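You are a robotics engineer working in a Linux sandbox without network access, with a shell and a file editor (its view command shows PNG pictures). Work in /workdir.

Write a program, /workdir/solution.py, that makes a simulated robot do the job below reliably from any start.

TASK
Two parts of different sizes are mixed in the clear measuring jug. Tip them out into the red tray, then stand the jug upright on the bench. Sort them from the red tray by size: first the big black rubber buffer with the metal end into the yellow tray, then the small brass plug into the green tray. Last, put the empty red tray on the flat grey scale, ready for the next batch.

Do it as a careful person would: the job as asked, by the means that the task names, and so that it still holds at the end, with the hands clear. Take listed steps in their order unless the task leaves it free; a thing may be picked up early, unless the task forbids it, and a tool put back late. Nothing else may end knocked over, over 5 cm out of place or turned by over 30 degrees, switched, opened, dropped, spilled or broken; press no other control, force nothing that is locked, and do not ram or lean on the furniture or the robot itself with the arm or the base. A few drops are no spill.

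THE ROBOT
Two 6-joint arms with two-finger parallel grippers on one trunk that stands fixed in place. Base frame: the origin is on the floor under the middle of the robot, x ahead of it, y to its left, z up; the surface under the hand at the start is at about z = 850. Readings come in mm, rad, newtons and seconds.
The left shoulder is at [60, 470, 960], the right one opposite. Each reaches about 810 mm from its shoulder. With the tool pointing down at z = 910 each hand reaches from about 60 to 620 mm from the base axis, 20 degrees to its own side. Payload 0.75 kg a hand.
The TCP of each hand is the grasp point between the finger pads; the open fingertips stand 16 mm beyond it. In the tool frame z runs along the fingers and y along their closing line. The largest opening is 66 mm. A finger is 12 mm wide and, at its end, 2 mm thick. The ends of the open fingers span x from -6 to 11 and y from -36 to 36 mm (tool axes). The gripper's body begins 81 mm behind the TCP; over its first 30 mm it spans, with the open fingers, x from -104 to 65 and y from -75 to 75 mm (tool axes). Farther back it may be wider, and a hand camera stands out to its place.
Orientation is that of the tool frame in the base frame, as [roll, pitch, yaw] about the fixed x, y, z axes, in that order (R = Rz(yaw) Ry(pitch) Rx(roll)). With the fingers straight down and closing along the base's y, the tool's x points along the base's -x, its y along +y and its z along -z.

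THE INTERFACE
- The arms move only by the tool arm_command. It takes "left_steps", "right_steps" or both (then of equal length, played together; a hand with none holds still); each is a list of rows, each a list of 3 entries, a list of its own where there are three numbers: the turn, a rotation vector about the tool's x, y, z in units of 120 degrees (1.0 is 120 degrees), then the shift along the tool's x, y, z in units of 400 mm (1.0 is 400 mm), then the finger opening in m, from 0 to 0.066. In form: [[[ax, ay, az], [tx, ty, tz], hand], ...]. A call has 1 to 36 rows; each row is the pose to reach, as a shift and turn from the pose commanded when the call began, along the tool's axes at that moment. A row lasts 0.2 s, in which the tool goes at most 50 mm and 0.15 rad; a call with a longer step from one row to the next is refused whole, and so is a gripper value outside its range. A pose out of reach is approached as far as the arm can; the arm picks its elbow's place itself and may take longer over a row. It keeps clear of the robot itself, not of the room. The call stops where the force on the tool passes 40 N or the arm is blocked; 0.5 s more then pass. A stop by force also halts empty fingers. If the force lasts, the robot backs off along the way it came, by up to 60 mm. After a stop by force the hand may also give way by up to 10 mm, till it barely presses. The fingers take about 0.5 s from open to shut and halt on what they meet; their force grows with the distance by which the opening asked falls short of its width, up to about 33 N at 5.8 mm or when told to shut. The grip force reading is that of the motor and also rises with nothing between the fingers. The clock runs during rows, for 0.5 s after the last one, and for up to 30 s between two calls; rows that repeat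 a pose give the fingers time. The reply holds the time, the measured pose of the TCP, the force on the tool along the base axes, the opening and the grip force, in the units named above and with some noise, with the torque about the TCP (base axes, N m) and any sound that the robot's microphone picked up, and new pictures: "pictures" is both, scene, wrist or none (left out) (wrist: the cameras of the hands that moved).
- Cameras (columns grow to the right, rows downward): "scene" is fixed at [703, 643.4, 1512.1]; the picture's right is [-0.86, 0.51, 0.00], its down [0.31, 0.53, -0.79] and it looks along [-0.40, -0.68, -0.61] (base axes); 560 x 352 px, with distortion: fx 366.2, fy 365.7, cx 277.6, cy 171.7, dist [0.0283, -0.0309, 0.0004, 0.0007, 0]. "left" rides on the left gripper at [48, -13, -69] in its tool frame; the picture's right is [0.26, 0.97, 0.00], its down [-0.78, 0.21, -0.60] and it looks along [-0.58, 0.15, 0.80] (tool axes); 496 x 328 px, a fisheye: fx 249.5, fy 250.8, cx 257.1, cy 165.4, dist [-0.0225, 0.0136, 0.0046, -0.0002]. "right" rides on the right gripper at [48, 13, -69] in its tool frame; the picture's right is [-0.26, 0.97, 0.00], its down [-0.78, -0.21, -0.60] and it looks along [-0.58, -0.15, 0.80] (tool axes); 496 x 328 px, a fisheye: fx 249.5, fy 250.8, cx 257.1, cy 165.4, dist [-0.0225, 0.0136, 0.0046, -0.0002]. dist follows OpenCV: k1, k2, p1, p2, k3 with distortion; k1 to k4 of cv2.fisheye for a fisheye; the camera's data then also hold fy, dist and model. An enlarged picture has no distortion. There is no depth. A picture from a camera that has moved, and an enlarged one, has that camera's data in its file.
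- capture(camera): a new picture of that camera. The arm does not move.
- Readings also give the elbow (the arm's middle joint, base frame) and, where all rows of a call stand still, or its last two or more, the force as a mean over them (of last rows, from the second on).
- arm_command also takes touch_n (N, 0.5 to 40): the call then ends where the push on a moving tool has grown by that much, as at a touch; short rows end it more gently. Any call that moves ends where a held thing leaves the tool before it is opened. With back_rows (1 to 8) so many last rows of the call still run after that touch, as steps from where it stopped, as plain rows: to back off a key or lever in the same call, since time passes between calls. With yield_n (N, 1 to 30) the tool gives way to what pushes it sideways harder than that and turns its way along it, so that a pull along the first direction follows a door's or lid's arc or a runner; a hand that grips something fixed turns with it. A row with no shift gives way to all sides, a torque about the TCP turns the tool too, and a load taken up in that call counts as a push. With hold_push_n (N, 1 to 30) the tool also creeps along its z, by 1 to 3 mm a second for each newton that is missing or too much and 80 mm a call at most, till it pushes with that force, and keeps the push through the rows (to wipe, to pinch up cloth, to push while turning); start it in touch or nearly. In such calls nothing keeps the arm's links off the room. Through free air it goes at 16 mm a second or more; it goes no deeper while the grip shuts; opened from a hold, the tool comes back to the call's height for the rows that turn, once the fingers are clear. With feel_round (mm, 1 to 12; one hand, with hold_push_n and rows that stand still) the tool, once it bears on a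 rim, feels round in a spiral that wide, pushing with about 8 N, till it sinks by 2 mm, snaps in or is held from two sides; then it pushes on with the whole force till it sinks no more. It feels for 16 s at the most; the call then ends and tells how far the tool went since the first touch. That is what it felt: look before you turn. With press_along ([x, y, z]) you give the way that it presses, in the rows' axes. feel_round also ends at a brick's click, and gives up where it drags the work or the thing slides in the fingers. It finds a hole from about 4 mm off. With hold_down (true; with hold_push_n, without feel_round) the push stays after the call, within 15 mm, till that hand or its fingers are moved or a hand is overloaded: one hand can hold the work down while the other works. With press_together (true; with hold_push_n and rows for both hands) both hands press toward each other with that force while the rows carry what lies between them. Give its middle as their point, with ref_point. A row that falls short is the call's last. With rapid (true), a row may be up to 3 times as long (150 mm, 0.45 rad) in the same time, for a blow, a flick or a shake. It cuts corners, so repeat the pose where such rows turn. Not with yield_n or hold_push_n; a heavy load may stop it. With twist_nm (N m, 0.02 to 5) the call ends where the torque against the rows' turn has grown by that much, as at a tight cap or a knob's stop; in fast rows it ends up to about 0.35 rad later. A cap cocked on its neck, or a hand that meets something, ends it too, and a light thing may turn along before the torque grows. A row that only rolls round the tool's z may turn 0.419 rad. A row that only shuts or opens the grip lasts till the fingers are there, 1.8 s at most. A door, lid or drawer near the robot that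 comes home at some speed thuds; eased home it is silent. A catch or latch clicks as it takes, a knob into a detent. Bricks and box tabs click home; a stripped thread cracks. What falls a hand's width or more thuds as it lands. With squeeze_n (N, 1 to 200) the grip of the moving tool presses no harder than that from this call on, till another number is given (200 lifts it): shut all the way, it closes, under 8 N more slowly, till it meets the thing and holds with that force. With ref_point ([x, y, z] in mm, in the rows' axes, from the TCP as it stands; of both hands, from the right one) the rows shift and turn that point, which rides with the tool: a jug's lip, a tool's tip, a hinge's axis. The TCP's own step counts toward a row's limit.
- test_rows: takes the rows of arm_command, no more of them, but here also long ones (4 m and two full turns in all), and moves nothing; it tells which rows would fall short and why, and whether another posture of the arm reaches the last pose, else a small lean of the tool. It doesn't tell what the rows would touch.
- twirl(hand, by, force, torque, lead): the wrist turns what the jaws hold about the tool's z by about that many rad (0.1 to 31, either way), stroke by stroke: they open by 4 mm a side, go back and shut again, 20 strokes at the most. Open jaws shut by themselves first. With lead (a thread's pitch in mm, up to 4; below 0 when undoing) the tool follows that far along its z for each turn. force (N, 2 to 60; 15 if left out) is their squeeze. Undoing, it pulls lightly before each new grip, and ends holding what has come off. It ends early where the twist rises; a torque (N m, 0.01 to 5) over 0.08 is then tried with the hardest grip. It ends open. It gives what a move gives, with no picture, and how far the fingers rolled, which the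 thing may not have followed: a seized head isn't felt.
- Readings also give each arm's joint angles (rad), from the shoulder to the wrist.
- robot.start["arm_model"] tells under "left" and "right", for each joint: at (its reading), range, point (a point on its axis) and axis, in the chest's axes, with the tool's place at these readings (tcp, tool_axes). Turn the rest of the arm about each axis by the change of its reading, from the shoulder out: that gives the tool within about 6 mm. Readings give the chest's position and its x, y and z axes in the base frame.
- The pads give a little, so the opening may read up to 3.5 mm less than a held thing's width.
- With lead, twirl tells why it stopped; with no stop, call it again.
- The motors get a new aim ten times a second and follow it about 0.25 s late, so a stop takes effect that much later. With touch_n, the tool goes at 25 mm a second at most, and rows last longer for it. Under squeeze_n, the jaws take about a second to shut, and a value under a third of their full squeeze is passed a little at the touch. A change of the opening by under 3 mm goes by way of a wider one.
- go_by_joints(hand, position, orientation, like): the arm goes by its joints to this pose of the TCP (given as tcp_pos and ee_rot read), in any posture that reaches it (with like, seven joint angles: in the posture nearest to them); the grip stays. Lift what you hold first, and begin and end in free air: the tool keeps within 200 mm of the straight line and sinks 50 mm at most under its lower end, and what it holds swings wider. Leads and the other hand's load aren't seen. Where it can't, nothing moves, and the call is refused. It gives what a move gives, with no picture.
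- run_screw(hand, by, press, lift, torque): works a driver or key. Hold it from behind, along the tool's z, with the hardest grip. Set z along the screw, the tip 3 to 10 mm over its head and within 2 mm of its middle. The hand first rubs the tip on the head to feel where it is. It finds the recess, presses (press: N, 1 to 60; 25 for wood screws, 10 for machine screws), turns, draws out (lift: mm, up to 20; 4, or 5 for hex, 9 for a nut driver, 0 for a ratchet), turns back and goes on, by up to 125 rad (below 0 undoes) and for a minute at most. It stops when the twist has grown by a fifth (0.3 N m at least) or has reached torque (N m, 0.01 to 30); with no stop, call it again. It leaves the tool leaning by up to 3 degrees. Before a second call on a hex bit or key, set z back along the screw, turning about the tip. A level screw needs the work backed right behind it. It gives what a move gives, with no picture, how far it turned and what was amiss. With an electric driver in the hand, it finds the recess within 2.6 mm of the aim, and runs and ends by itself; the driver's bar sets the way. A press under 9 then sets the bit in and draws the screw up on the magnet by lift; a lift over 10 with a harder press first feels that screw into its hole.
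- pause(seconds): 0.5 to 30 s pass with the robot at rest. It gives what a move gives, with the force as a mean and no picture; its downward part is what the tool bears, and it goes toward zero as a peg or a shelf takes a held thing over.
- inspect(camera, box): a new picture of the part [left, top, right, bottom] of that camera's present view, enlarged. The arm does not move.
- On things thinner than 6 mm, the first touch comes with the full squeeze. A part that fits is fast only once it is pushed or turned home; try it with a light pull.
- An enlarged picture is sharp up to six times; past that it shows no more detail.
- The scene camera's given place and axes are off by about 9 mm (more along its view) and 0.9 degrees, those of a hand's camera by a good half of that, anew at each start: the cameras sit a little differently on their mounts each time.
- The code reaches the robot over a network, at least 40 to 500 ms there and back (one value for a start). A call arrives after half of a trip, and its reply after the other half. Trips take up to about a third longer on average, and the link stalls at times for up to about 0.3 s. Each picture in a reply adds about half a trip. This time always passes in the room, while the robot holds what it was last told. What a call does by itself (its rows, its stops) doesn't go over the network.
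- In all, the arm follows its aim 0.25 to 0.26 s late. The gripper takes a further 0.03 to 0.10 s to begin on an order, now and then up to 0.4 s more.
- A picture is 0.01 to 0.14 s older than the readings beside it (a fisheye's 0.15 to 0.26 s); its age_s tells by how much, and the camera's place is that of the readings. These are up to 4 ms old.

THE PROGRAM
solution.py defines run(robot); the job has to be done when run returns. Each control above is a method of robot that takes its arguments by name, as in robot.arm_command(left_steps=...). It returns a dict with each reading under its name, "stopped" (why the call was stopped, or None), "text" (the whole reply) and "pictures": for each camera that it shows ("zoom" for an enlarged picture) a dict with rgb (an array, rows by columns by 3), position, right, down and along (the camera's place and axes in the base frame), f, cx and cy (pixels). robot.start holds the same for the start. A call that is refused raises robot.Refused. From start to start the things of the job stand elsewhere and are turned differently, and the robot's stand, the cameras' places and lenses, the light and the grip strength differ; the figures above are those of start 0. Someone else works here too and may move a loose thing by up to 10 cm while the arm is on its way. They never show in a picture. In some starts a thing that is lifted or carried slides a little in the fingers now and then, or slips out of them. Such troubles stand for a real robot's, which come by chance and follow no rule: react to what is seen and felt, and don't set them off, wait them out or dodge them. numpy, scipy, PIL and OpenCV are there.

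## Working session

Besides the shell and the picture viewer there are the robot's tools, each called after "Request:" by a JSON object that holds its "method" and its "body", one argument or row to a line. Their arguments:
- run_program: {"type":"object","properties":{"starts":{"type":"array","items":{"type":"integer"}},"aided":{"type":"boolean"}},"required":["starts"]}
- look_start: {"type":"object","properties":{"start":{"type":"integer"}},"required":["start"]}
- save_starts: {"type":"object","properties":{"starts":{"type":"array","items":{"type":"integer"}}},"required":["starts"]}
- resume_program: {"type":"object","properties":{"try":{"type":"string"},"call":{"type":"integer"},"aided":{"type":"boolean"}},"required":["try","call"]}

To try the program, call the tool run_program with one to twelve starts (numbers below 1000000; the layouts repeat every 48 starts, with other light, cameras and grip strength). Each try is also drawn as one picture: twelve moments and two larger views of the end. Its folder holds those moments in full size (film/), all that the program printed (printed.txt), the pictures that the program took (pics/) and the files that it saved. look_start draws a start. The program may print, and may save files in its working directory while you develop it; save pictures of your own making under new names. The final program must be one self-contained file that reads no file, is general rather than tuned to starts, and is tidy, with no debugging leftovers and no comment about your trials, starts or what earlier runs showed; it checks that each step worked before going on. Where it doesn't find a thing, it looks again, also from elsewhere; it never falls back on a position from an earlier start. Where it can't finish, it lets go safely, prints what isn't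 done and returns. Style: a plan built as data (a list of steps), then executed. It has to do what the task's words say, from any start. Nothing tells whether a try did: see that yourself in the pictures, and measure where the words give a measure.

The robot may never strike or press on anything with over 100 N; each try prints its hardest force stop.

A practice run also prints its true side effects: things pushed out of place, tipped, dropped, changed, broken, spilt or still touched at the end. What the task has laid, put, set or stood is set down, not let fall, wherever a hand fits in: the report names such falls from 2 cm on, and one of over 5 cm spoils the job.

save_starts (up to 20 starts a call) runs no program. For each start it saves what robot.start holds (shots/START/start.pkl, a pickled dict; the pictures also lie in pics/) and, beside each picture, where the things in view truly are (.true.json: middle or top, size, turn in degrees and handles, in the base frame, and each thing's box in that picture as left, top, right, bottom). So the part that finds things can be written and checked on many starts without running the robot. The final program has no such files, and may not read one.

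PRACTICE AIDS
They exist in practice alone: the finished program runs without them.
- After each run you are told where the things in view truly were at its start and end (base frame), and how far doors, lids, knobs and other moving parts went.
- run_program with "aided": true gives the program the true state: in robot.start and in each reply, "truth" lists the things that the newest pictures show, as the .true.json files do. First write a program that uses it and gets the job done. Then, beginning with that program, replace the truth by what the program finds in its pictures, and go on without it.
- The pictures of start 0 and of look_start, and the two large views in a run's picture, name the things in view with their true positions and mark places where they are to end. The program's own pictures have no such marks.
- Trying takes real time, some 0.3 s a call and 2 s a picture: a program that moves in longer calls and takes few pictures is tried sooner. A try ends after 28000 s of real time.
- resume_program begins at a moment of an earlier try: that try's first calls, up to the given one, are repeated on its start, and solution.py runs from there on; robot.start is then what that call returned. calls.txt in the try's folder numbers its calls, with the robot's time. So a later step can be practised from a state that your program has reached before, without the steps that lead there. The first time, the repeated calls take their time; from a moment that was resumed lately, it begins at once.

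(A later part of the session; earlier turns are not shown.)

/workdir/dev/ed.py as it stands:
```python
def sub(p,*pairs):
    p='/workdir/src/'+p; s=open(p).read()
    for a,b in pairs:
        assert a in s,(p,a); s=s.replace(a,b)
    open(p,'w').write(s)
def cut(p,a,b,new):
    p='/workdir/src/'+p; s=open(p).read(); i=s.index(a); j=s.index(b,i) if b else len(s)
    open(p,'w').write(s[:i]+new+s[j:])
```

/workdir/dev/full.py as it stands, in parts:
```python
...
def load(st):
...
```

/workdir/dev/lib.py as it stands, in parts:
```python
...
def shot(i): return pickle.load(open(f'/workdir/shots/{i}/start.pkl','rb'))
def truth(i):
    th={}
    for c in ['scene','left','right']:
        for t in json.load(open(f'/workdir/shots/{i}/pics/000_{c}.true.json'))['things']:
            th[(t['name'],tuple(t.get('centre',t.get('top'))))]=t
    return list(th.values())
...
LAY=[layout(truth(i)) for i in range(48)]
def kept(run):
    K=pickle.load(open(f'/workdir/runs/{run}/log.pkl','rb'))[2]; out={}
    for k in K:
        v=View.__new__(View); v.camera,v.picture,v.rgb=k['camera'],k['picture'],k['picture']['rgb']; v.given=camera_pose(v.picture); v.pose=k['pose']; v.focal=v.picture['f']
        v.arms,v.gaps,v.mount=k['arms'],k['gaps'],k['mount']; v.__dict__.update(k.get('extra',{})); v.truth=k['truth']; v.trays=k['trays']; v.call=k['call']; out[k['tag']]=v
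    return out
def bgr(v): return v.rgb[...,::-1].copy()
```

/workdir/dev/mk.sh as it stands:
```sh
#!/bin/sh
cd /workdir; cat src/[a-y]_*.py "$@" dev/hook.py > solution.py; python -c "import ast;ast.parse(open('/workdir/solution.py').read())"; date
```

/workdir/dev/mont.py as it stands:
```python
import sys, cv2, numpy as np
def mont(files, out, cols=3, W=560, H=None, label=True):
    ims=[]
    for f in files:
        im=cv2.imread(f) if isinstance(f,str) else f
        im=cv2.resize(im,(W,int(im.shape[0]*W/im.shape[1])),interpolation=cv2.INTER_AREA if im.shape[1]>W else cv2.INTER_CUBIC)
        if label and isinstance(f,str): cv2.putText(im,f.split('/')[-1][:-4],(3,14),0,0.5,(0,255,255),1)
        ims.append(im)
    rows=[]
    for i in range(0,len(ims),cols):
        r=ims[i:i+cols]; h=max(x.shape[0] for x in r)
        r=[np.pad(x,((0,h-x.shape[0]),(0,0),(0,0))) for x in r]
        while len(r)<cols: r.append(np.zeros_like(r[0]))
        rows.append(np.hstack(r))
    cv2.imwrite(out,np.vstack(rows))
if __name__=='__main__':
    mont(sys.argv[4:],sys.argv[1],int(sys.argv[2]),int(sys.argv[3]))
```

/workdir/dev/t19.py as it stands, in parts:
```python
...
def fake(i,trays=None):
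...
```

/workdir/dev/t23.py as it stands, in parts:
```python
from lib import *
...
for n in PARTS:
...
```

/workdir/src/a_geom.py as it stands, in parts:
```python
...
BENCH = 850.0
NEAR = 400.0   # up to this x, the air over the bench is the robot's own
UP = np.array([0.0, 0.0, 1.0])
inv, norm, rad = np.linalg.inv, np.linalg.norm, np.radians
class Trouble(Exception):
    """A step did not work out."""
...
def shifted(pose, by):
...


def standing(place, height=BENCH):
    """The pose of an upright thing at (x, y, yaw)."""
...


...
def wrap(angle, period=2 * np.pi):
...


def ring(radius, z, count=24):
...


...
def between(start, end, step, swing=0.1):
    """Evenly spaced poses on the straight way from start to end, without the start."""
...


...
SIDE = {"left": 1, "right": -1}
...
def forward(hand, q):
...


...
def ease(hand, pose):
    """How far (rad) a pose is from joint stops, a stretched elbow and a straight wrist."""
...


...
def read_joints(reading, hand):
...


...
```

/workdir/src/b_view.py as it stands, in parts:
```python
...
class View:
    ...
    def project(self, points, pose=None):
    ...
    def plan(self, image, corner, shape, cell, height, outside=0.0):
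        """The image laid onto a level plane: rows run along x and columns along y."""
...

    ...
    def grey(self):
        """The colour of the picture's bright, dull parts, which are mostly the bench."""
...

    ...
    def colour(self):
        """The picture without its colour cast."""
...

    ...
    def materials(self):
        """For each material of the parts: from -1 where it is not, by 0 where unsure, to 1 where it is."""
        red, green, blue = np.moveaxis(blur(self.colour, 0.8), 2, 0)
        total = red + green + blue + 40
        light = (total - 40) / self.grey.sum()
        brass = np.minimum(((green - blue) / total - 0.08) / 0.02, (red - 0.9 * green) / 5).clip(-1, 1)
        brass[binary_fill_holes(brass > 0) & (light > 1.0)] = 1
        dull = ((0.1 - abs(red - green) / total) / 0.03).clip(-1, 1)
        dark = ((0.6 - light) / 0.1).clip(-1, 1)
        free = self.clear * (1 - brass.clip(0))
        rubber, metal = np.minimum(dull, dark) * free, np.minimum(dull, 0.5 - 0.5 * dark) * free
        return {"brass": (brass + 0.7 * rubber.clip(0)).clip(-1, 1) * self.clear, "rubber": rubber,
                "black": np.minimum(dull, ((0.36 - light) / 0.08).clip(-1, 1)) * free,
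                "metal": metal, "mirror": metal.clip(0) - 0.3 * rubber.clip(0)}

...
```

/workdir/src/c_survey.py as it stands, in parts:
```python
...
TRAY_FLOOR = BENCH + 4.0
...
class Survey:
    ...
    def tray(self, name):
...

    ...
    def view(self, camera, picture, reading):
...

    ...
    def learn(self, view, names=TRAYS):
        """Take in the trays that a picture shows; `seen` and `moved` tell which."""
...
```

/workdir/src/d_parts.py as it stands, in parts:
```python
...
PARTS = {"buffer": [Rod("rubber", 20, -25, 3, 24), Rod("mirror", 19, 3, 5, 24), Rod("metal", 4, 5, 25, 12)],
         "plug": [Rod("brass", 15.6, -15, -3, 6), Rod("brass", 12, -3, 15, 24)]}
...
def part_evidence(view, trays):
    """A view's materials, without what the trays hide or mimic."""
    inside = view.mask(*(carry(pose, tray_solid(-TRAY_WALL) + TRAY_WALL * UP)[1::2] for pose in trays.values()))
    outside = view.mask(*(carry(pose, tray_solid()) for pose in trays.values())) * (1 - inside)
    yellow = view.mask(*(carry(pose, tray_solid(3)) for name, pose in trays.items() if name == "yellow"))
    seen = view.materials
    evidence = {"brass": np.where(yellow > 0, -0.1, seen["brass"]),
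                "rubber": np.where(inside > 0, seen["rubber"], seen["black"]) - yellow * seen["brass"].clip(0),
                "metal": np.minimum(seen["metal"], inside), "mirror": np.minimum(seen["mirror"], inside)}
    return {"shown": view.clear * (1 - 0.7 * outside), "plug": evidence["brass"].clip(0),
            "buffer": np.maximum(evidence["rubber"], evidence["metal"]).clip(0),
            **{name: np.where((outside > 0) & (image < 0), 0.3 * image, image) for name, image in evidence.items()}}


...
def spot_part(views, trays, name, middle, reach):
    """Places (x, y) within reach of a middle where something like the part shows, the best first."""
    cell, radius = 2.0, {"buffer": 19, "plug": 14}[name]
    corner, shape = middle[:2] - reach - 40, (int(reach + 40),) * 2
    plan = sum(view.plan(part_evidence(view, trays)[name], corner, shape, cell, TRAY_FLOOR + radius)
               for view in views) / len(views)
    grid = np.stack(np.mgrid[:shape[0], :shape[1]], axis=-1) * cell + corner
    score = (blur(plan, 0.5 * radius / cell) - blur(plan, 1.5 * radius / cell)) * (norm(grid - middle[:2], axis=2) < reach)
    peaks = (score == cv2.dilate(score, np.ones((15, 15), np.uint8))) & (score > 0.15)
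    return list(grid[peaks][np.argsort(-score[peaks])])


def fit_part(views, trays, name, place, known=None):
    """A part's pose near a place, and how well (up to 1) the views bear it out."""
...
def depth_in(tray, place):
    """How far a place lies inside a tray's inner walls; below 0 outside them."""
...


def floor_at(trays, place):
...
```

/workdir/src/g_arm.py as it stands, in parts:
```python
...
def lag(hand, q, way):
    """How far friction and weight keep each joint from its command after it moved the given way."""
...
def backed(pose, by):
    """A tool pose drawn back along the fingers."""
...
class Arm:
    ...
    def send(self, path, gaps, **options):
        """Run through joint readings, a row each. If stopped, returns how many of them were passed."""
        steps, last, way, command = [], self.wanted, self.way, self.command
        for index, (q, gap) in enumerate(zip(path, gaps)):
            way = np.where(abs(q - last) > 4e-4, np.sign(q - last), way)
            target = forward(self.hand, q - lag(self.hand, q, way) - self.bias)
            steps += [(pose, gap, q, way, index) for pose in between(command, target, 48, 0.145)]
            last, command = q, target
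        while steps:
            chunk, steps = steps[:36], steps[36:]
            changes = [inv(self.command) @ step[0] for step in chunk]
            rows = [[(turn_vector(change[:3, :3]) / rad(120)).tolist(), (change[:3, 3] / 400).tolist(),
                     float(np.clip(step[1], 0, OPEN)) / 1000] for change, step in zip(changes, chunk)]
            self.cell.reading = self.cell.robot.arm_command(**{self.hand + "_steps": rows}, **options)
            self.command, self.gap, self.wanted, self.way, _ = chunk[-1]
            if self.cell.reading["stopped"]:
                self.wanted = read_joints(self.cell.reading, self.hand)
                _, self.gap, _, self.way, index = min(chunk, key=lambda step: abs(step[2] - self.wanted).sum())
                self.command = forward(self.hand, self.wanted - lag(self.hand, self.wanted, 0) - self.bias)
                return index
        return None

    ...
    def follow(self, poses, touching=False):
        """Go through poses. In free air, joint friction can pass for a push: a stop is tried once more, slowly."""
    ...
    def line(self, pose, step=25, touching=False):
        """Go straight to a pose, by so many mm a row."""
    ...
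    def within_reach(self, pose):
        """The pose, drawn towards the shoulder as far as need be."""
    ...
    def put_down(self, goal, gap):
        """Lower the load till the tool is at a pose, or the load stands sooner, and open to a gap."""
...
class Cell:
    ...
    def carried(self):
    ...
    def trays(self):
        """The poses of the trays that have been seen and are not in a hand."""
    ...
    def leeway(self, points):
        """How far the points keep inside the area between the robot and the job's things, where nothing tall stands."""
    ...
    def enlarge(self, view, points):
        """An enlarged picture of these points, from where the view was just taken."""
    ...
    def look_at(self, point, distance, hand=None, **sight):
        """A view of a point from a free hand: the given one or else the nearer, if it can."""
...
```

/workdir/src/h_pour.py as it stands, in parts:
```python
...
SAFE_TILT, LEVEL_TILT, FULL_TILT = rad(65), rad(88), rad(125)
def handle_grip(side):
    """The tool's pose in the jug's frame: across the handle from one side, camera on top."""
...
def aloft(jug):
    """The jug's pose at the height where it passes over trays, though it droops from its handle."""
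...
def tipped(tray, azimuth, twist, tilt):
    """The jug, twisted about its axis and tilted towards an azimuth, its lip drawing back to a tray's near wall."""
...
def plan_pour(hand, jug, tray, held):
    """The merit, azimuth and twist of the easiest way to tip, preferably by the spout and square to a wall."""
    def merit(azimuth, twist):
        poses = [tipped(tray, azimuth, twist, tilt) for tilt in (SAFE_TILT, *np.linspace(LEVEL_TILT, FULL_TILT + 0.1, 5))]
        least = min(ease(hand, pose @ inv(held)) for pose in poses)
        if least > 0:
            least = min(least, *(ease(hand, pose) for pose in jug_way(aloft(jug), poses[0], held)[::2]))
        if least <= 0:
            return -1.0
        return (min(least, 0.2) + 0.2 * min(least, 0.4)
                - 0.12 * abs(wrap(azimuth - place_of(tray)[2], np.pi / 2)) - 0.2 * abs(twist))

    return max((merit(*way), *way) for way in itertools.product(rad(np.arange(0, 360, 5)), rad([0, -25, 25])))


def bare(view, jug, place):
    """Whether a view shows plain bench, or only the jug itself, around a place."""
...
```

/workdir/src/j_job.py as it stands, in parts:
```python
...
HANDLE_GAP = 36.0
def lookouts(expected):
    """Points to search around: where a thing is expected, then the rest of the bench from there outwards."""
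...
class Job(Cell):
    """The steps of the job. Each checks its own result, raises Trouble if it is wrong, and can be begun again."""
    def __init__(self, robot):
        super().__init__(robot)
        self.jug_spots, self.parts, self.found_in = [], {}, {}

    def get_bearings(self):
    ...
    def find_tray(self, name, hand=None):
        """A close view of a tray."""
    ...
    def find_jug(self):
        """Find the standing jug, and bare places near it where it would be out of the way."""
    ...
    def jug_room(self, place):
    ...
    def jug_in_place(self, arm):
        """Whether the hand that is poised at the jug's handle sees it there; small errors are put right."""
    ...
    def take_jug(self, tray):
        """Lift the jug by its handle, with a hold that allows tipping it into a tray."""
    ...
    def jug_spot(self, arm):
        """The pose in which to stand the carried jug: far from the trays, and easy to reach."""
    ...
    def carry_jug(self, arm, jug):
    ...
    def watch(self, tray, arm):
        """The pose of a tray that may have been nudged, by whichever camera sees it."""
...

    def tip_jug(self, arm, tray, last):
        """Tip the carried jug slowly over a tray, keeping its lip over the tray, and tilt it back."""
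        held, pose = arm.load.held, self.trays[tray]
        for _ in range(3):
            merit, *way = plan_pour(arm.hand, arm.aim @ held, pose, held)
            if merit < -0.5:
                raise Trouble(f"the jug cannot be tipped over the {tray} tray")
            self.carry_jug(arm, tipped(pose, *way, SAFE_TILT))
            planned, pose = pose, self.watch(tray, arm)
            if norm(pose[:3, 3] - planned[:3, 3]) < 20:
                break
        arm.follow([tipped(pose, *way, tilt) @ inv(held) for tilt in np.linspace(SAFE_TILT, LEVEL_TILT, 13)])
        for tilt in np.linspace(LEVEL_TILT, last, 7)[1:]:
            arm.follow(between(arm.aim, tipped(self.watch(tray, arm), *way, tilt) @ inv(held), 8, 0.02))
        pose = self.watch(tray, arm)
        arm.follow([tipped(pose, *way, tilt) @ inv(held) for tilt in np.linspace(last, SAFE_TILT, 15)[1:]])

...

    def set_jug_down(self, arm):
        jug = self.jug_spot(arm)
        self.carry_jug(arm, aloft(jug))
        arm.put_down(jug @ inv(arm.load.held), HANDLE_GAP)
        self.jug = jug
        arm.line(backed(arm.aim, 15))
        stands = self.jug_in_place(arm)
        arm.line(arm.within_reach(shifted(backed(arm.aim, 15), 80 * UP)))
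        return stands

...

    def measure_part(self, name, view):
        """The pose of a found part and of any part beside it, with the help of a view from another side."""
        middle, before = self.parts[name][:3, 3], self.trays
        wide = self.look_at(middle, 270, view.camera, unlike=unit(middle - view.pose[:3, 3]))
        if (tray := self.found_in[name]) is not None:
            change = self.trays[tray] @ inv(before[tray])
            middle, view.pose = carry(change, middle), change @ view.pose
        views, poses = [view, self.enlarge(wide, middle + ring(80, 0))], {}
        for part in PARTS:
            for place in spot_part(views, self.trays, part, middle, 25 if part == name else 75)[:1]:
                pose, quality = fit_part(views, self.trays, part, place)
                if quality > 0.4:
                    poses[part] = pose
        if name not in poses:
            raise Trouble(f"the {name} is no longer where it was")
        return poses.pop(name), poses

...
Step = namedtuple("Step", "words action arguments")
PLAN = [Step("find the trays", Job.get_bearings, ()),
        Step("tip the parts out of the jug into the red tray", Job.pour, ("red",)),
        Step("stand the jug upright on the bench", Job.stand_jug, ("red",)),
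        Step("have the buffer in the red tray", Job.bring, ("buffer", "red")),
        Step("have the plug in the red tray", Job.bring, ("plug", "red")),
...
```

```bash
cd /workdir/dev; cat > t26.py <<'E'
from lib import *
from t19 import fake
def bench_edge(view):
    light = np.nanmedian(view.plan(view.brightness, (100, -400), (150, 400), 2.0, BENCH, np.nan), axis=1)
    return 104 + 2.0 * np.argmax(light[4:] - light[:-4])
errs=[]
for i in range(48):
    c=fake(i); s=shot(i); v=c.survey.view('scene',s['pictures']['scene'],s); c.survey.learn(v)
    t=[x for x in truth(i) if x['name']=='packing top'][0]; e=t['top'][0]-t['size'][1]/2
    errs.append(round(bench_edge(v)-e))
    l=LAY[i]; jug=standing(l['jug']); tray=standing(l['red']); res=[]
    for hand,side in itertools.product(SIDE,(1,-1)):
        if min(ease(hand, backed(jug @ handle_grip(side), by)) for by in (0, 70)) > 0.05:
            res.append((*plan_pour(hand,jug,tray,inv(handle_grip(side))),hand,side))
    m,az,tw,h,sd=max(res)
    print(i,'edge %d yaw %d'%(e,t['yaw']),'tray dx %d y %d yaw %d'%(l['red'][0]-e,l['red'][1],np.degrees(wrap(l['red'][2],np.pi))),h,sd,'az %d tw %d m %.2f'%(np.degrees(az),np.degrees(tw),m))
print(errs)
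E
python t26.py
```

```text
0 edge 210 yaw -90 tray dx 87 y 39 yaw -22 left 1 az 75 tw 0 m 0.26
1 edge 260 yaw -90 tray dx 56 y 26 yaw -9 left 1 az 80 tw 0 m 0.28
2 edge 210 yaw -90 tray dx 68 y 0 yaw 80 left 1 az 80 tw 0 m 0.28
3 edge 210 yaw -90 tray dx 140 y -27 yaw 56 left 1 az 80 tw 0 m 0.23
4 edge 210 yaw -90 tray dx 76 y -63 yaw 13 left 1 az 85 tw 0 m 0.22
5 edge 210 yaw -90 tray dx 89 y -30 yaw -27 left 1 az 75 tw 0 m 0.25
6 edge 210 yaw -90 tray dx 102 y -106 yaw -14 left 1 az 75 tw 0 m 0.25
7 edge 210 yaw -90 tray dx 66 y 20 yaw -7 left 1 az 80 tw 0 m 0.28
8 edge 260 yaw -90 tray dx 98 y 20 yaw 0 left 1 az 90 tw 0 m 0.28
9 edge 210 yaw -90 tray dx 151 y -69 yaw -4 left 1 az 80 tw 0 m 0.25
10 edge 210 yaw -90 tray dx 153 y 1 yaw -5 left 1 az 85 tw 0 m 0.28
11 edge 210 yaw -90 tray dx 122 y 49 yaw -18 left 1 az 80 tw 0 m 0.26
12 edge 210 yaw -90 tray dx 67 y 11 yaw -4 left 1 az 85 tw 0 m 0.28
13 edge 210 yaw -90 tray dx 117 y 31 yaw 11 left 1 az 100 tw 0 m 0.28
14 edge 210 yaw -90 tray dx 98 y 3 yaw 24 left 1 az 105 tw 0 m 0.24
15 edge 210 yaw -90 tray dx 177 y -9 yaw -86 left 1 az 90 tw 0 m 0.27
16 edge 210 yaw -90 tray dx 66 y 0 yaw -90 left 1 az 90 tw 0 m 0.28
17 edge 260 yaw -90 tray dx 123 y 81 yaw 11 left 1 az 100 tw 0 m 0.28
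18 edge 210 yaw -90 tray dx 91 y 0 yaw -13 left 1 az 75 tw 0 m 0.28
19 edge 210 yaw -90 tray dx 60 y -27 yaw -66 left 1 az 95 tw 0 m 0.23
20 edge 210 yaw -90 tray dx 132 y 7 yaw -81 left 1 az 95 tw 0 m 0.27
21 edge 210 yaw -90 tray dx 78 y 0 yaw -90 left 1 az 90 tw 0 m 0.28
22 edge 260 yaw -90 tray dx 69 y -49 yaw 70 left 1 az 75 tw 0 m 0.26
23 edge 260 yaw -90 tray dx 123 y -38 yaw -88 left 1 az 90 tw 0 m 0.25
24 edge 210 yaw -90 tray dx 87 y -23 yaw 3 left 1 az 90 tw 0 m 0.27
25 edge 210 yaw -90 tray dx 86 y 44 yaw -13 left 1 az 75 tw 0 m 0.28
26 edge 210 yaw -90 tray dx 114 y -30 yaw -24 left 1 az 75 tw 0 m 0.25
27 edge 210 yaw -90 tray dx 98 y 50 yaw -90 left 1 az 90 tw 0 m 0.28
28 edge 210 yaw -90 tray dx 103 y -9 yaw -11 left 1 az 80 tw 0 m 0.28
29 edge 210 yaw -90 tray dx 94 y 3 yaw -81 left 1 az 95 tw 0 m 0.27
30 edge 210 yaw -90 tray dx 177 y -50 yaw 13 left 1 az 85 tw 0 m 0.22
31 edge 210 yaw -90 tray dx 101 y -110 yaw 18 right 1 az 135 tw 0 m 0.20
32 edge 210 yaw -90 tray dx 103 y -18 yaw 33 left 1 az 100 tw 0 m 0.21
33 edge 210 yaw -90 tray dx 91 y 3 yaw 51 left 1 az 75 tw 0 m 0.23
34 edge 260 yaw -90 tray dx 55 y 24 yaw -5 left 1 az 85 tw 0 m 0.28
35 edge 260 yaw -90 tray dx 126 y -30 yaw 0 left 1 az 90 tw 0 m 0.26
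36 edge 210 yaw -90 tray dx 81 y -111 yaw -24 left 1 az 65 tw 0 m 0.25
37 edge 210 yaw -90 tray dx 144 y -93 yaw 43 right 1 az 135 tw 0 m 0.26
38 edge 210 yaw -90 tray dx 128 y -79 yaw -1 left 1 az 80 tw 0 m 0.24
39 edge 210 yaw -90 tray dx 96 y -50 yaw -86 left 1 az 90 tw 0 m 0.25
40 edge 210 yaw -90 tray dx 71 y 33 yaw 3 left 1 az 95 tw 0 m 0.28
41 edge 210 yaw -90 tray dx 145 y -3 yaw -34 left 1 az 80 tw 0 m 0.22
42 edge 210 yaw -90 tray dx 182 y -100 yaw -90 left 1 az 75 tw 0 m 0.19
43 edge 210 yaw -90 tray dx 76 y -40 yaw 77 left 1 az 75 tw 0 m 0.28
44 edge 210 yaw -90 tray dx 130 y -53 yaw 11 left 1 az 85 tw 0 m 0.23
45 edge 260 yaw -90 tray dx 118 y 38 yaw -14 left 1 az 85 tw 0 m 0.26
46 edge 210 yaw -90 tray dx 86 y 15 yaw -52 left 1 az 110 tw 0 m 0.23
47 edge 210 yaw -90 tray dx 60 y 31 yaw 0 left 1 az 90 tw 0 m 0.28
[-14, -64, -16, -24, -22, -18, -38, -2, -44, -12, -28, -12, -8, -2, -16, -16, 0, -54, -30, -2, -48, 174, -6, -52, -18, -18, -6, -24, -30, -14, -32, -8, -26, -12, -42, -42, -16, -16, -28, -10, -30, -14, -8, -22, -22, -58, -12, 0]
```

```bash
cd /workdir/dev; python - <<'E'
from ed import *
sub('h_pour.py',
('''"""The merit, azimuth and twist of the easiest way to tip, preferably by the spout and square to a wall."""''',
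'''"""The merit, azimuth and twist of the easiest way to tip.

    Best is by the spout, square to a wall and away from the bench's edge, since the falling parts shove the tray.
    """'''),
('''        return (min(least, 0.2) + 0.2 * min(least, 0.4)
''','''        return (min(least, 0.2) + 0.2 * min(least, 0.4) + 0.2 * min(np.cos(azimuth), 0.1)
'''))
E
sed -i 's/errs.append(round(bench_edge(v)-e))//; s/v=c.survey.view.*$/pass/' t26.py; python t26.py | awk '{printf "%s:%s/%s/%s/%s/%s  ", $1,$13,$16,$18,$20,$8; if (NR%6==0) print ""}'
```

```text
0:left/75/0/0.28/87  1:left/80/0/0.30/56  2:left/80/0/0.30/68  3:left/80/0/0.25/140  4:left/80/0/0.24/76  5:left/75/0/0.27/89  
6:left/75/0/0.27/102  7:left/80/0/0.30/66  8:left/85/0/0.29/98  9:left/80/0/0.27/151  10:left/85/0/0.30/153  11:left/80/0/0.28/122  
12:left/85/0/0.30/67  13:left/85/0/0.26/117  14:left/85/0/0.24/98  15:left/85/0/0.28/177  16:left/85/0/0.29/66  17:left/90/0/0.25/123  
18:left/75/0/0.30/91  19:left/85/0/0.24/60  20:left/85/0/0.27/132  21:left/85/0/0.29/78  22:left/75/0/0.28/69  23:left/85/0/0.27/123  
24:left/85/0/0.28/87  25:left/75/0/0.30/86  26:left/75/0/0.27/114  27:left/85/0/0.29/98  28:left/80/0/0.30/103  29:left/85/0/0.27/94  
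30:left/80/0/0.24/177  31:left/70/0/0.20/101  32:left/85/0/0.22/103  33:left/75/0/0.25/91  34:left/85/0/0.30/55  35:left/85/0/0.27/126  
36:left/65/0/0.27/81  37:left/70/0/0.21/144  38:left/80/0/0.26/128  39:left/80/0/0.27/96  40:left/85/0/0.28/71  41:left/80/0/0.24/145  
42:left/75/0/0.21/182  43:left/75/0/0.30/76  44:left/80/0/0.25/130  45:left/85/0/0.28/118  46:left/75/0/0.22/86  47:left/85/0/0.28/60  
[]:////  
```

```bash
cd /workdir/dev; cat > t27.py <<'E'
from lib import *
ims=[]
for run,t in (('010_start0','w7'),('010_start4','w7'),('010_start4','w8'),('010_start31','w8'),('010_start19','w8')):
    V=kept(run)
    if t not in V: continue
    v=V[t]; place=LAY[int(run.split('start')[1])]['jug']; jug=standing(place)
    light = v.colour.sum(2) / v.grey.sum()
    plain = (np.ptp(v.colour, axis=2) < 0.08 * v.colour.sum(2)) & (light > 0.55)
    im=bgr(v); im[~(plain*v.clear>0)]//=2; im[...,0][~(plain*v.clear>0)]+=100
    for y in range(120,-121,-30):
        for x in (15,45):
            s=place+(x,y,0); cv2.circle(im,tuple(v.project(np.r_[s[:2],BENCH]).astype(int)),3,(0,255,0) if bare(v,jug,s) else (0,0,255),-1)
    ims.append(im)
mont(ims,'m.png',2,600)
E
python t27.py
```

```text
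(no output)
```

View /workdir/dev/m.png

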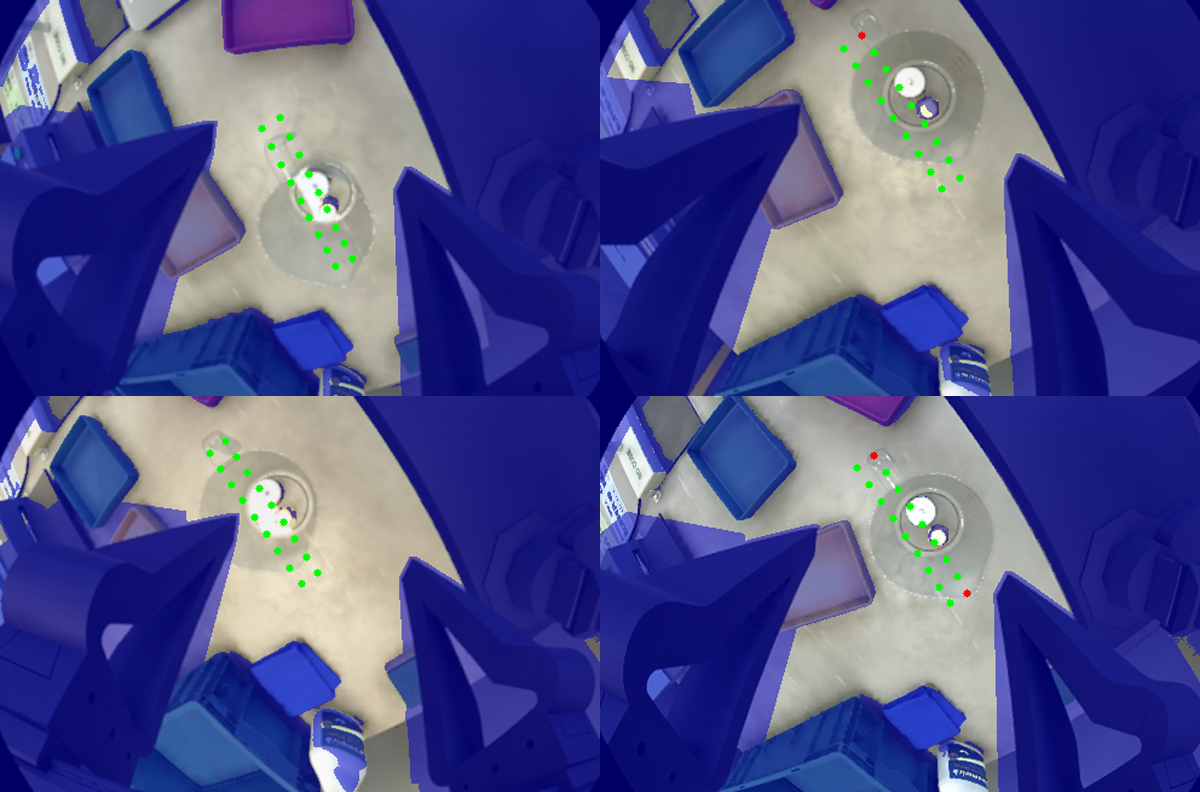

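```bash
cd /workdir/dev; cat > t28.py <<'E'
from lib import *
ims=[]
for k in (0,19,42):
    V=kept(f'008_start{k}')
    if k==0: print(list(V))
    for t in ('held','p65','p125','back'): ims.append(bgr(V[t]))
mont(ims,'m.png',4,400)
E
python t28.py
```

```text
['scale0', 'scale1', 'scale1z', 'jug0', 'jug0z', 'scene', 'scenejug', 'scenescale', 'jug1', 'jug1z', 'jug2', 'jug2z', 'held', 'p65', 'p65s', 'p125', 'p125s', 'back', 'stood', 'parts0', 'parts0z', 'parts1', 'parts1z', 'parts2', 'parts2z', 'empty', 'emptyz']
```

View /workdir/dev/m.png

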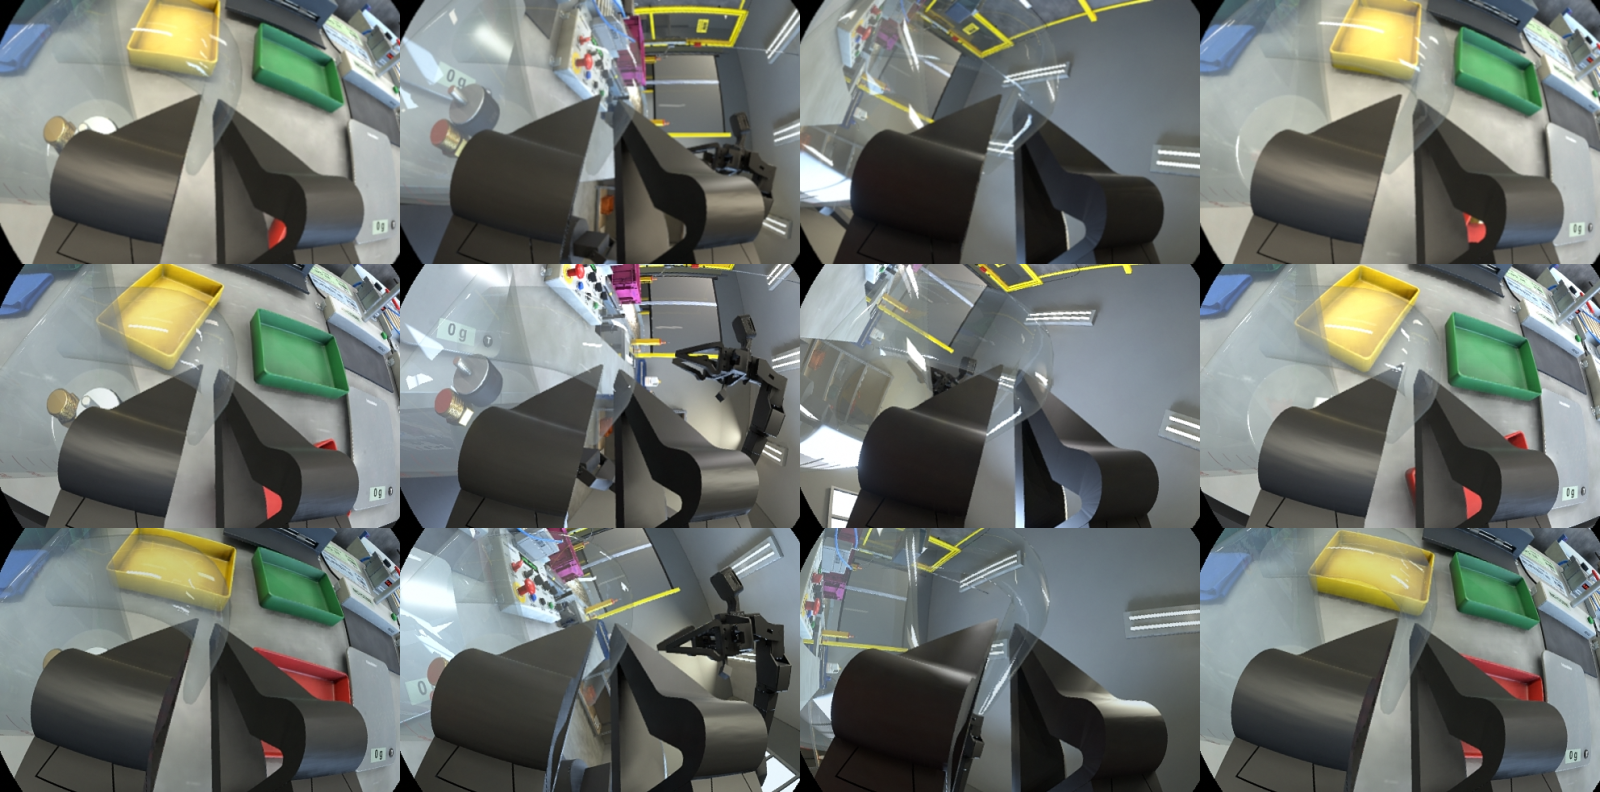

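```bash
cd /workdir/dev; python - <<'E'
from ed import *
sub('a_geom.py',
('''NEAR = 400.0   # up to this x, the air over the bench is the robot's own
''','''STAND, NEAR = 200.0, 400.0   # the x where the robot's own stand ends, and where the air kept free for it ends
'''))
sub('b_view.py',
('''                "metal": metal, "mirror": metal.clip(0) - 0.3 * rubber.clip(0)}''',
'''                "metal": metal, "mirror": metal.clip(0) - 0.3 * rubber.clip(0),
                "glint": 0.5 * ((light - 1.2) / 0.1).clip(0, 1) * free}'''))
sub('d_parts.py',
('''                "metal": np.minimum(seen["metal"], inside), "mirror": np.minimum(seen["mirror"], inside)}''',
'''                **{name: np.where(inside > 0, seen[name], seen[name].clip(max=0) + seen["glint"])
                   for name in ("metal", "mirror")}}'''),
('np.maximum(evidence["rubber"], evidence["metal"]).clip(0)','np.maximum(evidence["rubber"], evidence["metal"] * inside).clip(0)'),
('(score > 0.15)','(score > 0.12)'))
sub('g_arm.py',
('''            if self.cell.reading["stopped"]:
                self.wanted = read_joints(self.cell.reading, self.hand)
                _, self.gap, _, self.way, index = min(chunk, key=lambda step: abs(step[2] - self.wanted).sum())
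                self.command = forward(self.hand, self.wanted - lag(self.hand, self.wanted, 0) - self.bias)
                return index
''','''            if self.cell.reading["stopped"] or "out of reach" in self.cell.reading["text"] or self.shortfall > 40:
                self.wanted = read_joints(self.cell.reading, self.hand)
                _, self.gap, _, self.way, index = min(chunk, key=lambda step: abs(step[2] - self.wanted).sum())
                self.command = forward(self.hand, self.wanted - lag(self.hand, self.wanted, 0) - self.bias)
                return index
'''),
('"""Run through joint readings, a row each. If stopped, returns how many of them were passed."""','"""Run through joint readings, a row each. If the arm is held up, returns how many of them were passed."""'))
cut('j_job.py','    def tip_jug(','    def set_jug_down(','''    def tip_jug(self, arm, tray):
        """Tip the carried jug slowly over a tray, keeping its lip over the tray, and tilt it back."""
        held, pose, last = arm.load.held, self.trays[tray], FULL_TILT + 0.1 * (self.tipped is not None)
        for _ in range(3):
            merit, *way = plan_pour(arm.hand, arm.aim @ held, pose, held)
            if merit < -0.5:
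                raise Trouble(f"the jug cannot be tipped over the {tray} tray")
            self.carry_jug(arm, tipped(pose, *way, SAFE_TILT))
            planned, pose = pose, self.watch(tray, arm)
            if norm(pose[:3, 3] - planned[:3, 3]) < 20:
                break
        arm.follow([tipped(pose, *way, tilt) @ inv(held) for tilt in np.linspace(SAFE_TILT, LEVEL_TILT, 13)])
        for tilt in np.linspace(LEVEL_TILT, last, 7)[1:]:
            arm.follow(between(arm.aim, tipped(self.watch(tray, arm), *way, tilt) @ inv(held), 8, 0.02))
        self.tipped = True
        arm.follow([tipped(pose := self.watch(tray, arm), *way, last) @ inv(held)]
                   + [tipped(pose, *way, tilt) @ inv(held) for tilt in np.linspace(last, SAFE_TILT, 15)[1:]])

''')
E
grep -n "def set_jug_down" -A24 ../src/j_job.py | head -5
```

```text
131:    def set_jug_down(self, arm):
132-        jug = self.jug_spot(arm)
133-        self.carry_jug(arm, aloft(jug))
134-        arm.put_down(jug @ inv(arm.load.held), HANDLE_GAP)
135-        self.jug = jug
```

```bash
cd /workdir/dev; python - <<'E'
from ed import *
sub('h_pour.py',('FULL_TILT + 0.1, 5)','FULL_TILT + 0.05, 5)'))
cut('j_job.py','    def tip_jug(','    def measure_part(','''    def tip_jug(self, arm, tray):
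        """Tip the carried jug slowly over a tray, keeping its lip over the tray, and tilt it back."""
        held, pose = arm.load.held, self.trays[tray]
        for _ in range(3):
            merit, *way = plan_pour(arm.hand, arm.aim @ held, pose, held)
            if merit < -0.5:
                raise Trouble(f"the jug cannot be tipped over the {tray} tray")
            self.carry_jug(arm, tipped(pose, *way, SAFE_TILT))
            planned, pose = pose, self.watch(tray, arm)
            if norm(pose[:3, 3] - planned[:3, 3]) < 20:
                break
        arm.follow([tipped(pose, *way, tilt) @ inv(held) for tilt in np.linspace(SAFE_TILT, LEVEL_TILT, 13)])
        for tilt in np.linspace(LEVEL_TILT, FULL_TILT, 7)[1:]:
            arm.follow(between(arm.aim, tipped(self.watch(tray, arm), *way, tilt) @ inv(held), 8, 0.02))
        self.just_tipped, pose = True, self.watch(tray, arm)
        arm.follow([tipped(pose, *way, tilt) @ inv(held) for tilt in np.linspace(FULL_TILT, SAFE_TILT, 15)[1:]])

    def set_jug_down(self, arm):
        """Stand the carried jug aside and draw the hand away. Returns whether the jug is seen standing there."""
        jug = self.jug_spot(arm)
        self.carry_jug(arm, aloft(jug))
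        arm.put_down(jug @ inv(arm.load.held), HANDLE_GAP)
        self.jug = jug
        arm.line(backed(arm.aim, 15))
        stands = self.jug_in_place(arm)
        arm.line(arm.within_reach(shifted(backed(arm.aim, 15), 80 * UP)))
        return stands

    def stand_jug(self, tray):
        if "jug" in self.carried and self.set_jug_down(self.carried["jug"]):
            return
        self.find_jug()
        if self.jug_room(self.jug[:2, 3]) < -5 and not self.set_jug_down(self.take_jug(tray)):
            raise Trouble("the jug is not seen standing where it was put")

    def empty_jug(self, tray):
        """Tip the jug out over a tray, stand it on the bench, and see that the parts have left it."""
        if not self.just_tipped:
            self.find_jug()
            self.tip_jug(self.take_jug(tray), tray)
        self.stand_jug(tray)
        self.just_tipped, self.parts = False, dict.fromkeys(PARTS, self.trays[tray])
        for name in PARTS:
            self.find_part(name)
            if norm(self.parts[name][:2, 3] - self.jug[:2, 3]) < 45:
                raise Trouble(f"the {name} is still in the jug")

    # ---- the parts

    def see_part(self, name, view, middle, reach):
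        """An enlarged view of a part that shows within reach of a middle, or None. Its pose and its tray are noted."""
        places = [place for place in spot_part([view], self.trays, name, middle, reach)
                  if floor_at(self.trays, place) > BENCH or place[0] > STAND and self.leeway(place[None]) > -90]
        for place in places[:3]:
            close = self.enlarge(view, np.r_[place, TRAY_FLOOR + 15] + ring(90, 0))
            pose, quality = fit_part([close], self.trays, name, place)
            if quality > 0.35:
                self.parts[name] = pose
                self.found_in[name] = next((tray for tray, at in self.trays.items() if depth_in(at, pose[:2, 3]) > 0), None)
                return close
        return None

    def find_part(self, name, hand=None):
        """Find a part, in and around the trays nearest to where it was and then all over. Returns a close view of it."""
        last = self.parts[name][:2, 3]
        for tray in sorted(self.trays, key=lambda tray: -depth_in(self.trays[tray], last)):
            if close := self.see_part(name, self.find_tray(tray, hand), self.trays[tray][:3, 3], 220):
                return close
        for point in lookouts(last):
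            if close := self.see_part(name, self.look_at(point, 330, hand, unlike=-UP), point, 220):
                return close
        raise Trouble(f"the {name} is not to be seen")

''')
sub('j_job.py',('''        self.jug_spots, self.parts, self.found_in = [], {}, {}
''','''        self.jug_spots, self.just_tipped = [], False
        self.parts, self.found_in = {}, {}
'''),
('''        Step("tip the parts out of the jug into the red tray", Job.pour, ("red",)),
        Step("stand the jug upright on the bench", Job.stand_jug, ("red",)),
''','''        Step("tip the parts into the red tray and stand the jug upright", Job.empty_jug, ("red",)),
'''))
E
cat > t22.py <<'E'
from lib import *
import sys
NM={'buffer':'rubber buffer','plug':'brass plug'}
out=[]
for run in sys.argv[1:]:
    V=kept(run); tags=list(V)
    for i,t in enumerate(tags):
        v=V[t]
        if v.camera=='scene' or 'z' not in t: continue
        if run.startswith('008'):
            if not t.startswith('parts'): continue
            if t.endswith('z'): v.grey=V[t[:-1]].grey
        elif v.call<40: continue
        T=v.trays; 
        tr={n:[np.array(x['centre']) for x in v.truth if x['name']==NM[n]] for n in NM}
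        eye=v.pose[:3,3]; a=v.pose[:3,2]; hit=eye+a*(BENCH-eye[2])/a[2]
        for n in PARTS:
            for rank,p in enumerate(spot_part([v],T,n,hit,105)[:3]):
                pose,q=fit_part([v],T,n,p)
                d=norm(pose[:2,3]-tr[n][0][:2]) if tr[n] else 999
                tray=next((k for k,at in T.items() if depth_in(at,pose[:2,3])>0),None)
                out.append((run,t,n,rank,q,0,d,tray,pose))
    pickle.dump(out,open('t22_%s.pkl'%sys.argv[1],'wb'))
E
(python t22.py 010_start0 010_start4 008_start0 008_start19 008_start31 008_start4 008_start42 008_start6 & python t22.py 010_start19 009_start6; wait) 2>&1 | tail -5; sed -i 's/\[:10\]/[:5]/; s/\[:14\]/[:6]/' t23.py; python t23.py; python - <<'E'
import pickle,glob,numpy as np
out=sum([pickle.load(open(f,'rb')) for f in glob.glob('/workdir/dev/t22_*.pkl')],[])
print([(o[1],round(o[4],2),round(np.degrees(np.arccos(o[8][2,2]))),round(o[8][2,3])) for o in out if o[0] in('010_start0','010_start19') and o[2]=='buffer' and o[6]<22])
E
```

```text
buffer 37 48
  pos 010_start19 z120 1 q 0.16 b 0.00 d 10 red
  pos 008_start42 parts2z 0 q 0.36 b 0.00 d 6 red
  pos 008_start42 parts2z 1 q 0.40 b 0.00 d 4 red
  pos 008_start31 parts2z 0 q 0.57 b 0.00 d 10 red
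  pos 010_start4 z62 1 q 0.62 b 0.00 d 11 red
  b of pos [0. 0. 0.] ranks [33  3  1]
  neg 010_start0 z56 1 q 0.56 b 0.00 d 150 None [188.   1. 869.]
  neg 008_start19 parts2z 0 q 0.53 b 0.00 d 97 None [194.  70. 868.]
  neg 008_start19 parts0z 1 q 0.42 b 0.00 d 102 None [189.  69. 868.]
  neg 010_start19 z83 2 q 0.39 b 0.00 d 272 green [ 527. -100.  882.]
  neg 010_start0 z68 1 q 0.35 b 0.00 d 148 None [181.  15. 868.]
  neg 008_start6 parts0z 1 q 0.32 b 0.00 d 177 None [192. -96. 868.]
plug 39 0
  pos 010_start0 z71 0 q 0.11 b 0.00 d 10 red
  pos 010_start0 z83 0 q 0.12 b 0.00 d 10 red
  pos 010_start4 z62 0 q 0.36 b 0.00 d 3 red
  pos 010_start0 z65 0 q 0.43 b 0.00 d 15 red
  pos 008_start42 parts1z 0 q 0.70 b 0.00 d 2 red
  b of pos [0. 0. 0.] ranks [39]
[('z43', np.float64(0.87), 3, 880), ('z65', np.float64(0.87), 2, 880), ('z79', np.float64(0.86), 2, 880), ('z89', np.float64(0.86), 3, 880), ('z95', np.float64(0.85), 2, 880), ('z101', np.float64(0.85), 2, 880), ('z107', np.float64(0.87), 1, 879), ('z117', np.float64(0.87), 2, 880), ('z120', np.float64(0.16), 126, 872), ('z42', np.float64(0.87), 3, 880), ('z56', np.float64(0.9), 1, 879), ('z62', np.float64(0.9), 2, 880), ('z68', np.float64(0.9), 3, 880), ('z74', np.float64(0.9), 2, 880), ('z80', np.float64(0.9), 3, 880)]
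```

```bash
cd /workdir/dev; python - <<'E'
from ed import *
sub('j_job.py',('quality > 0.35','quality > 0.45'))
E
cd ..; sh dev/mk.sh; python -c "import ast;ast.parse(open('solution.py').read())"
```

```text
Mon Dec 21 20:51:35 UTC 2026
```

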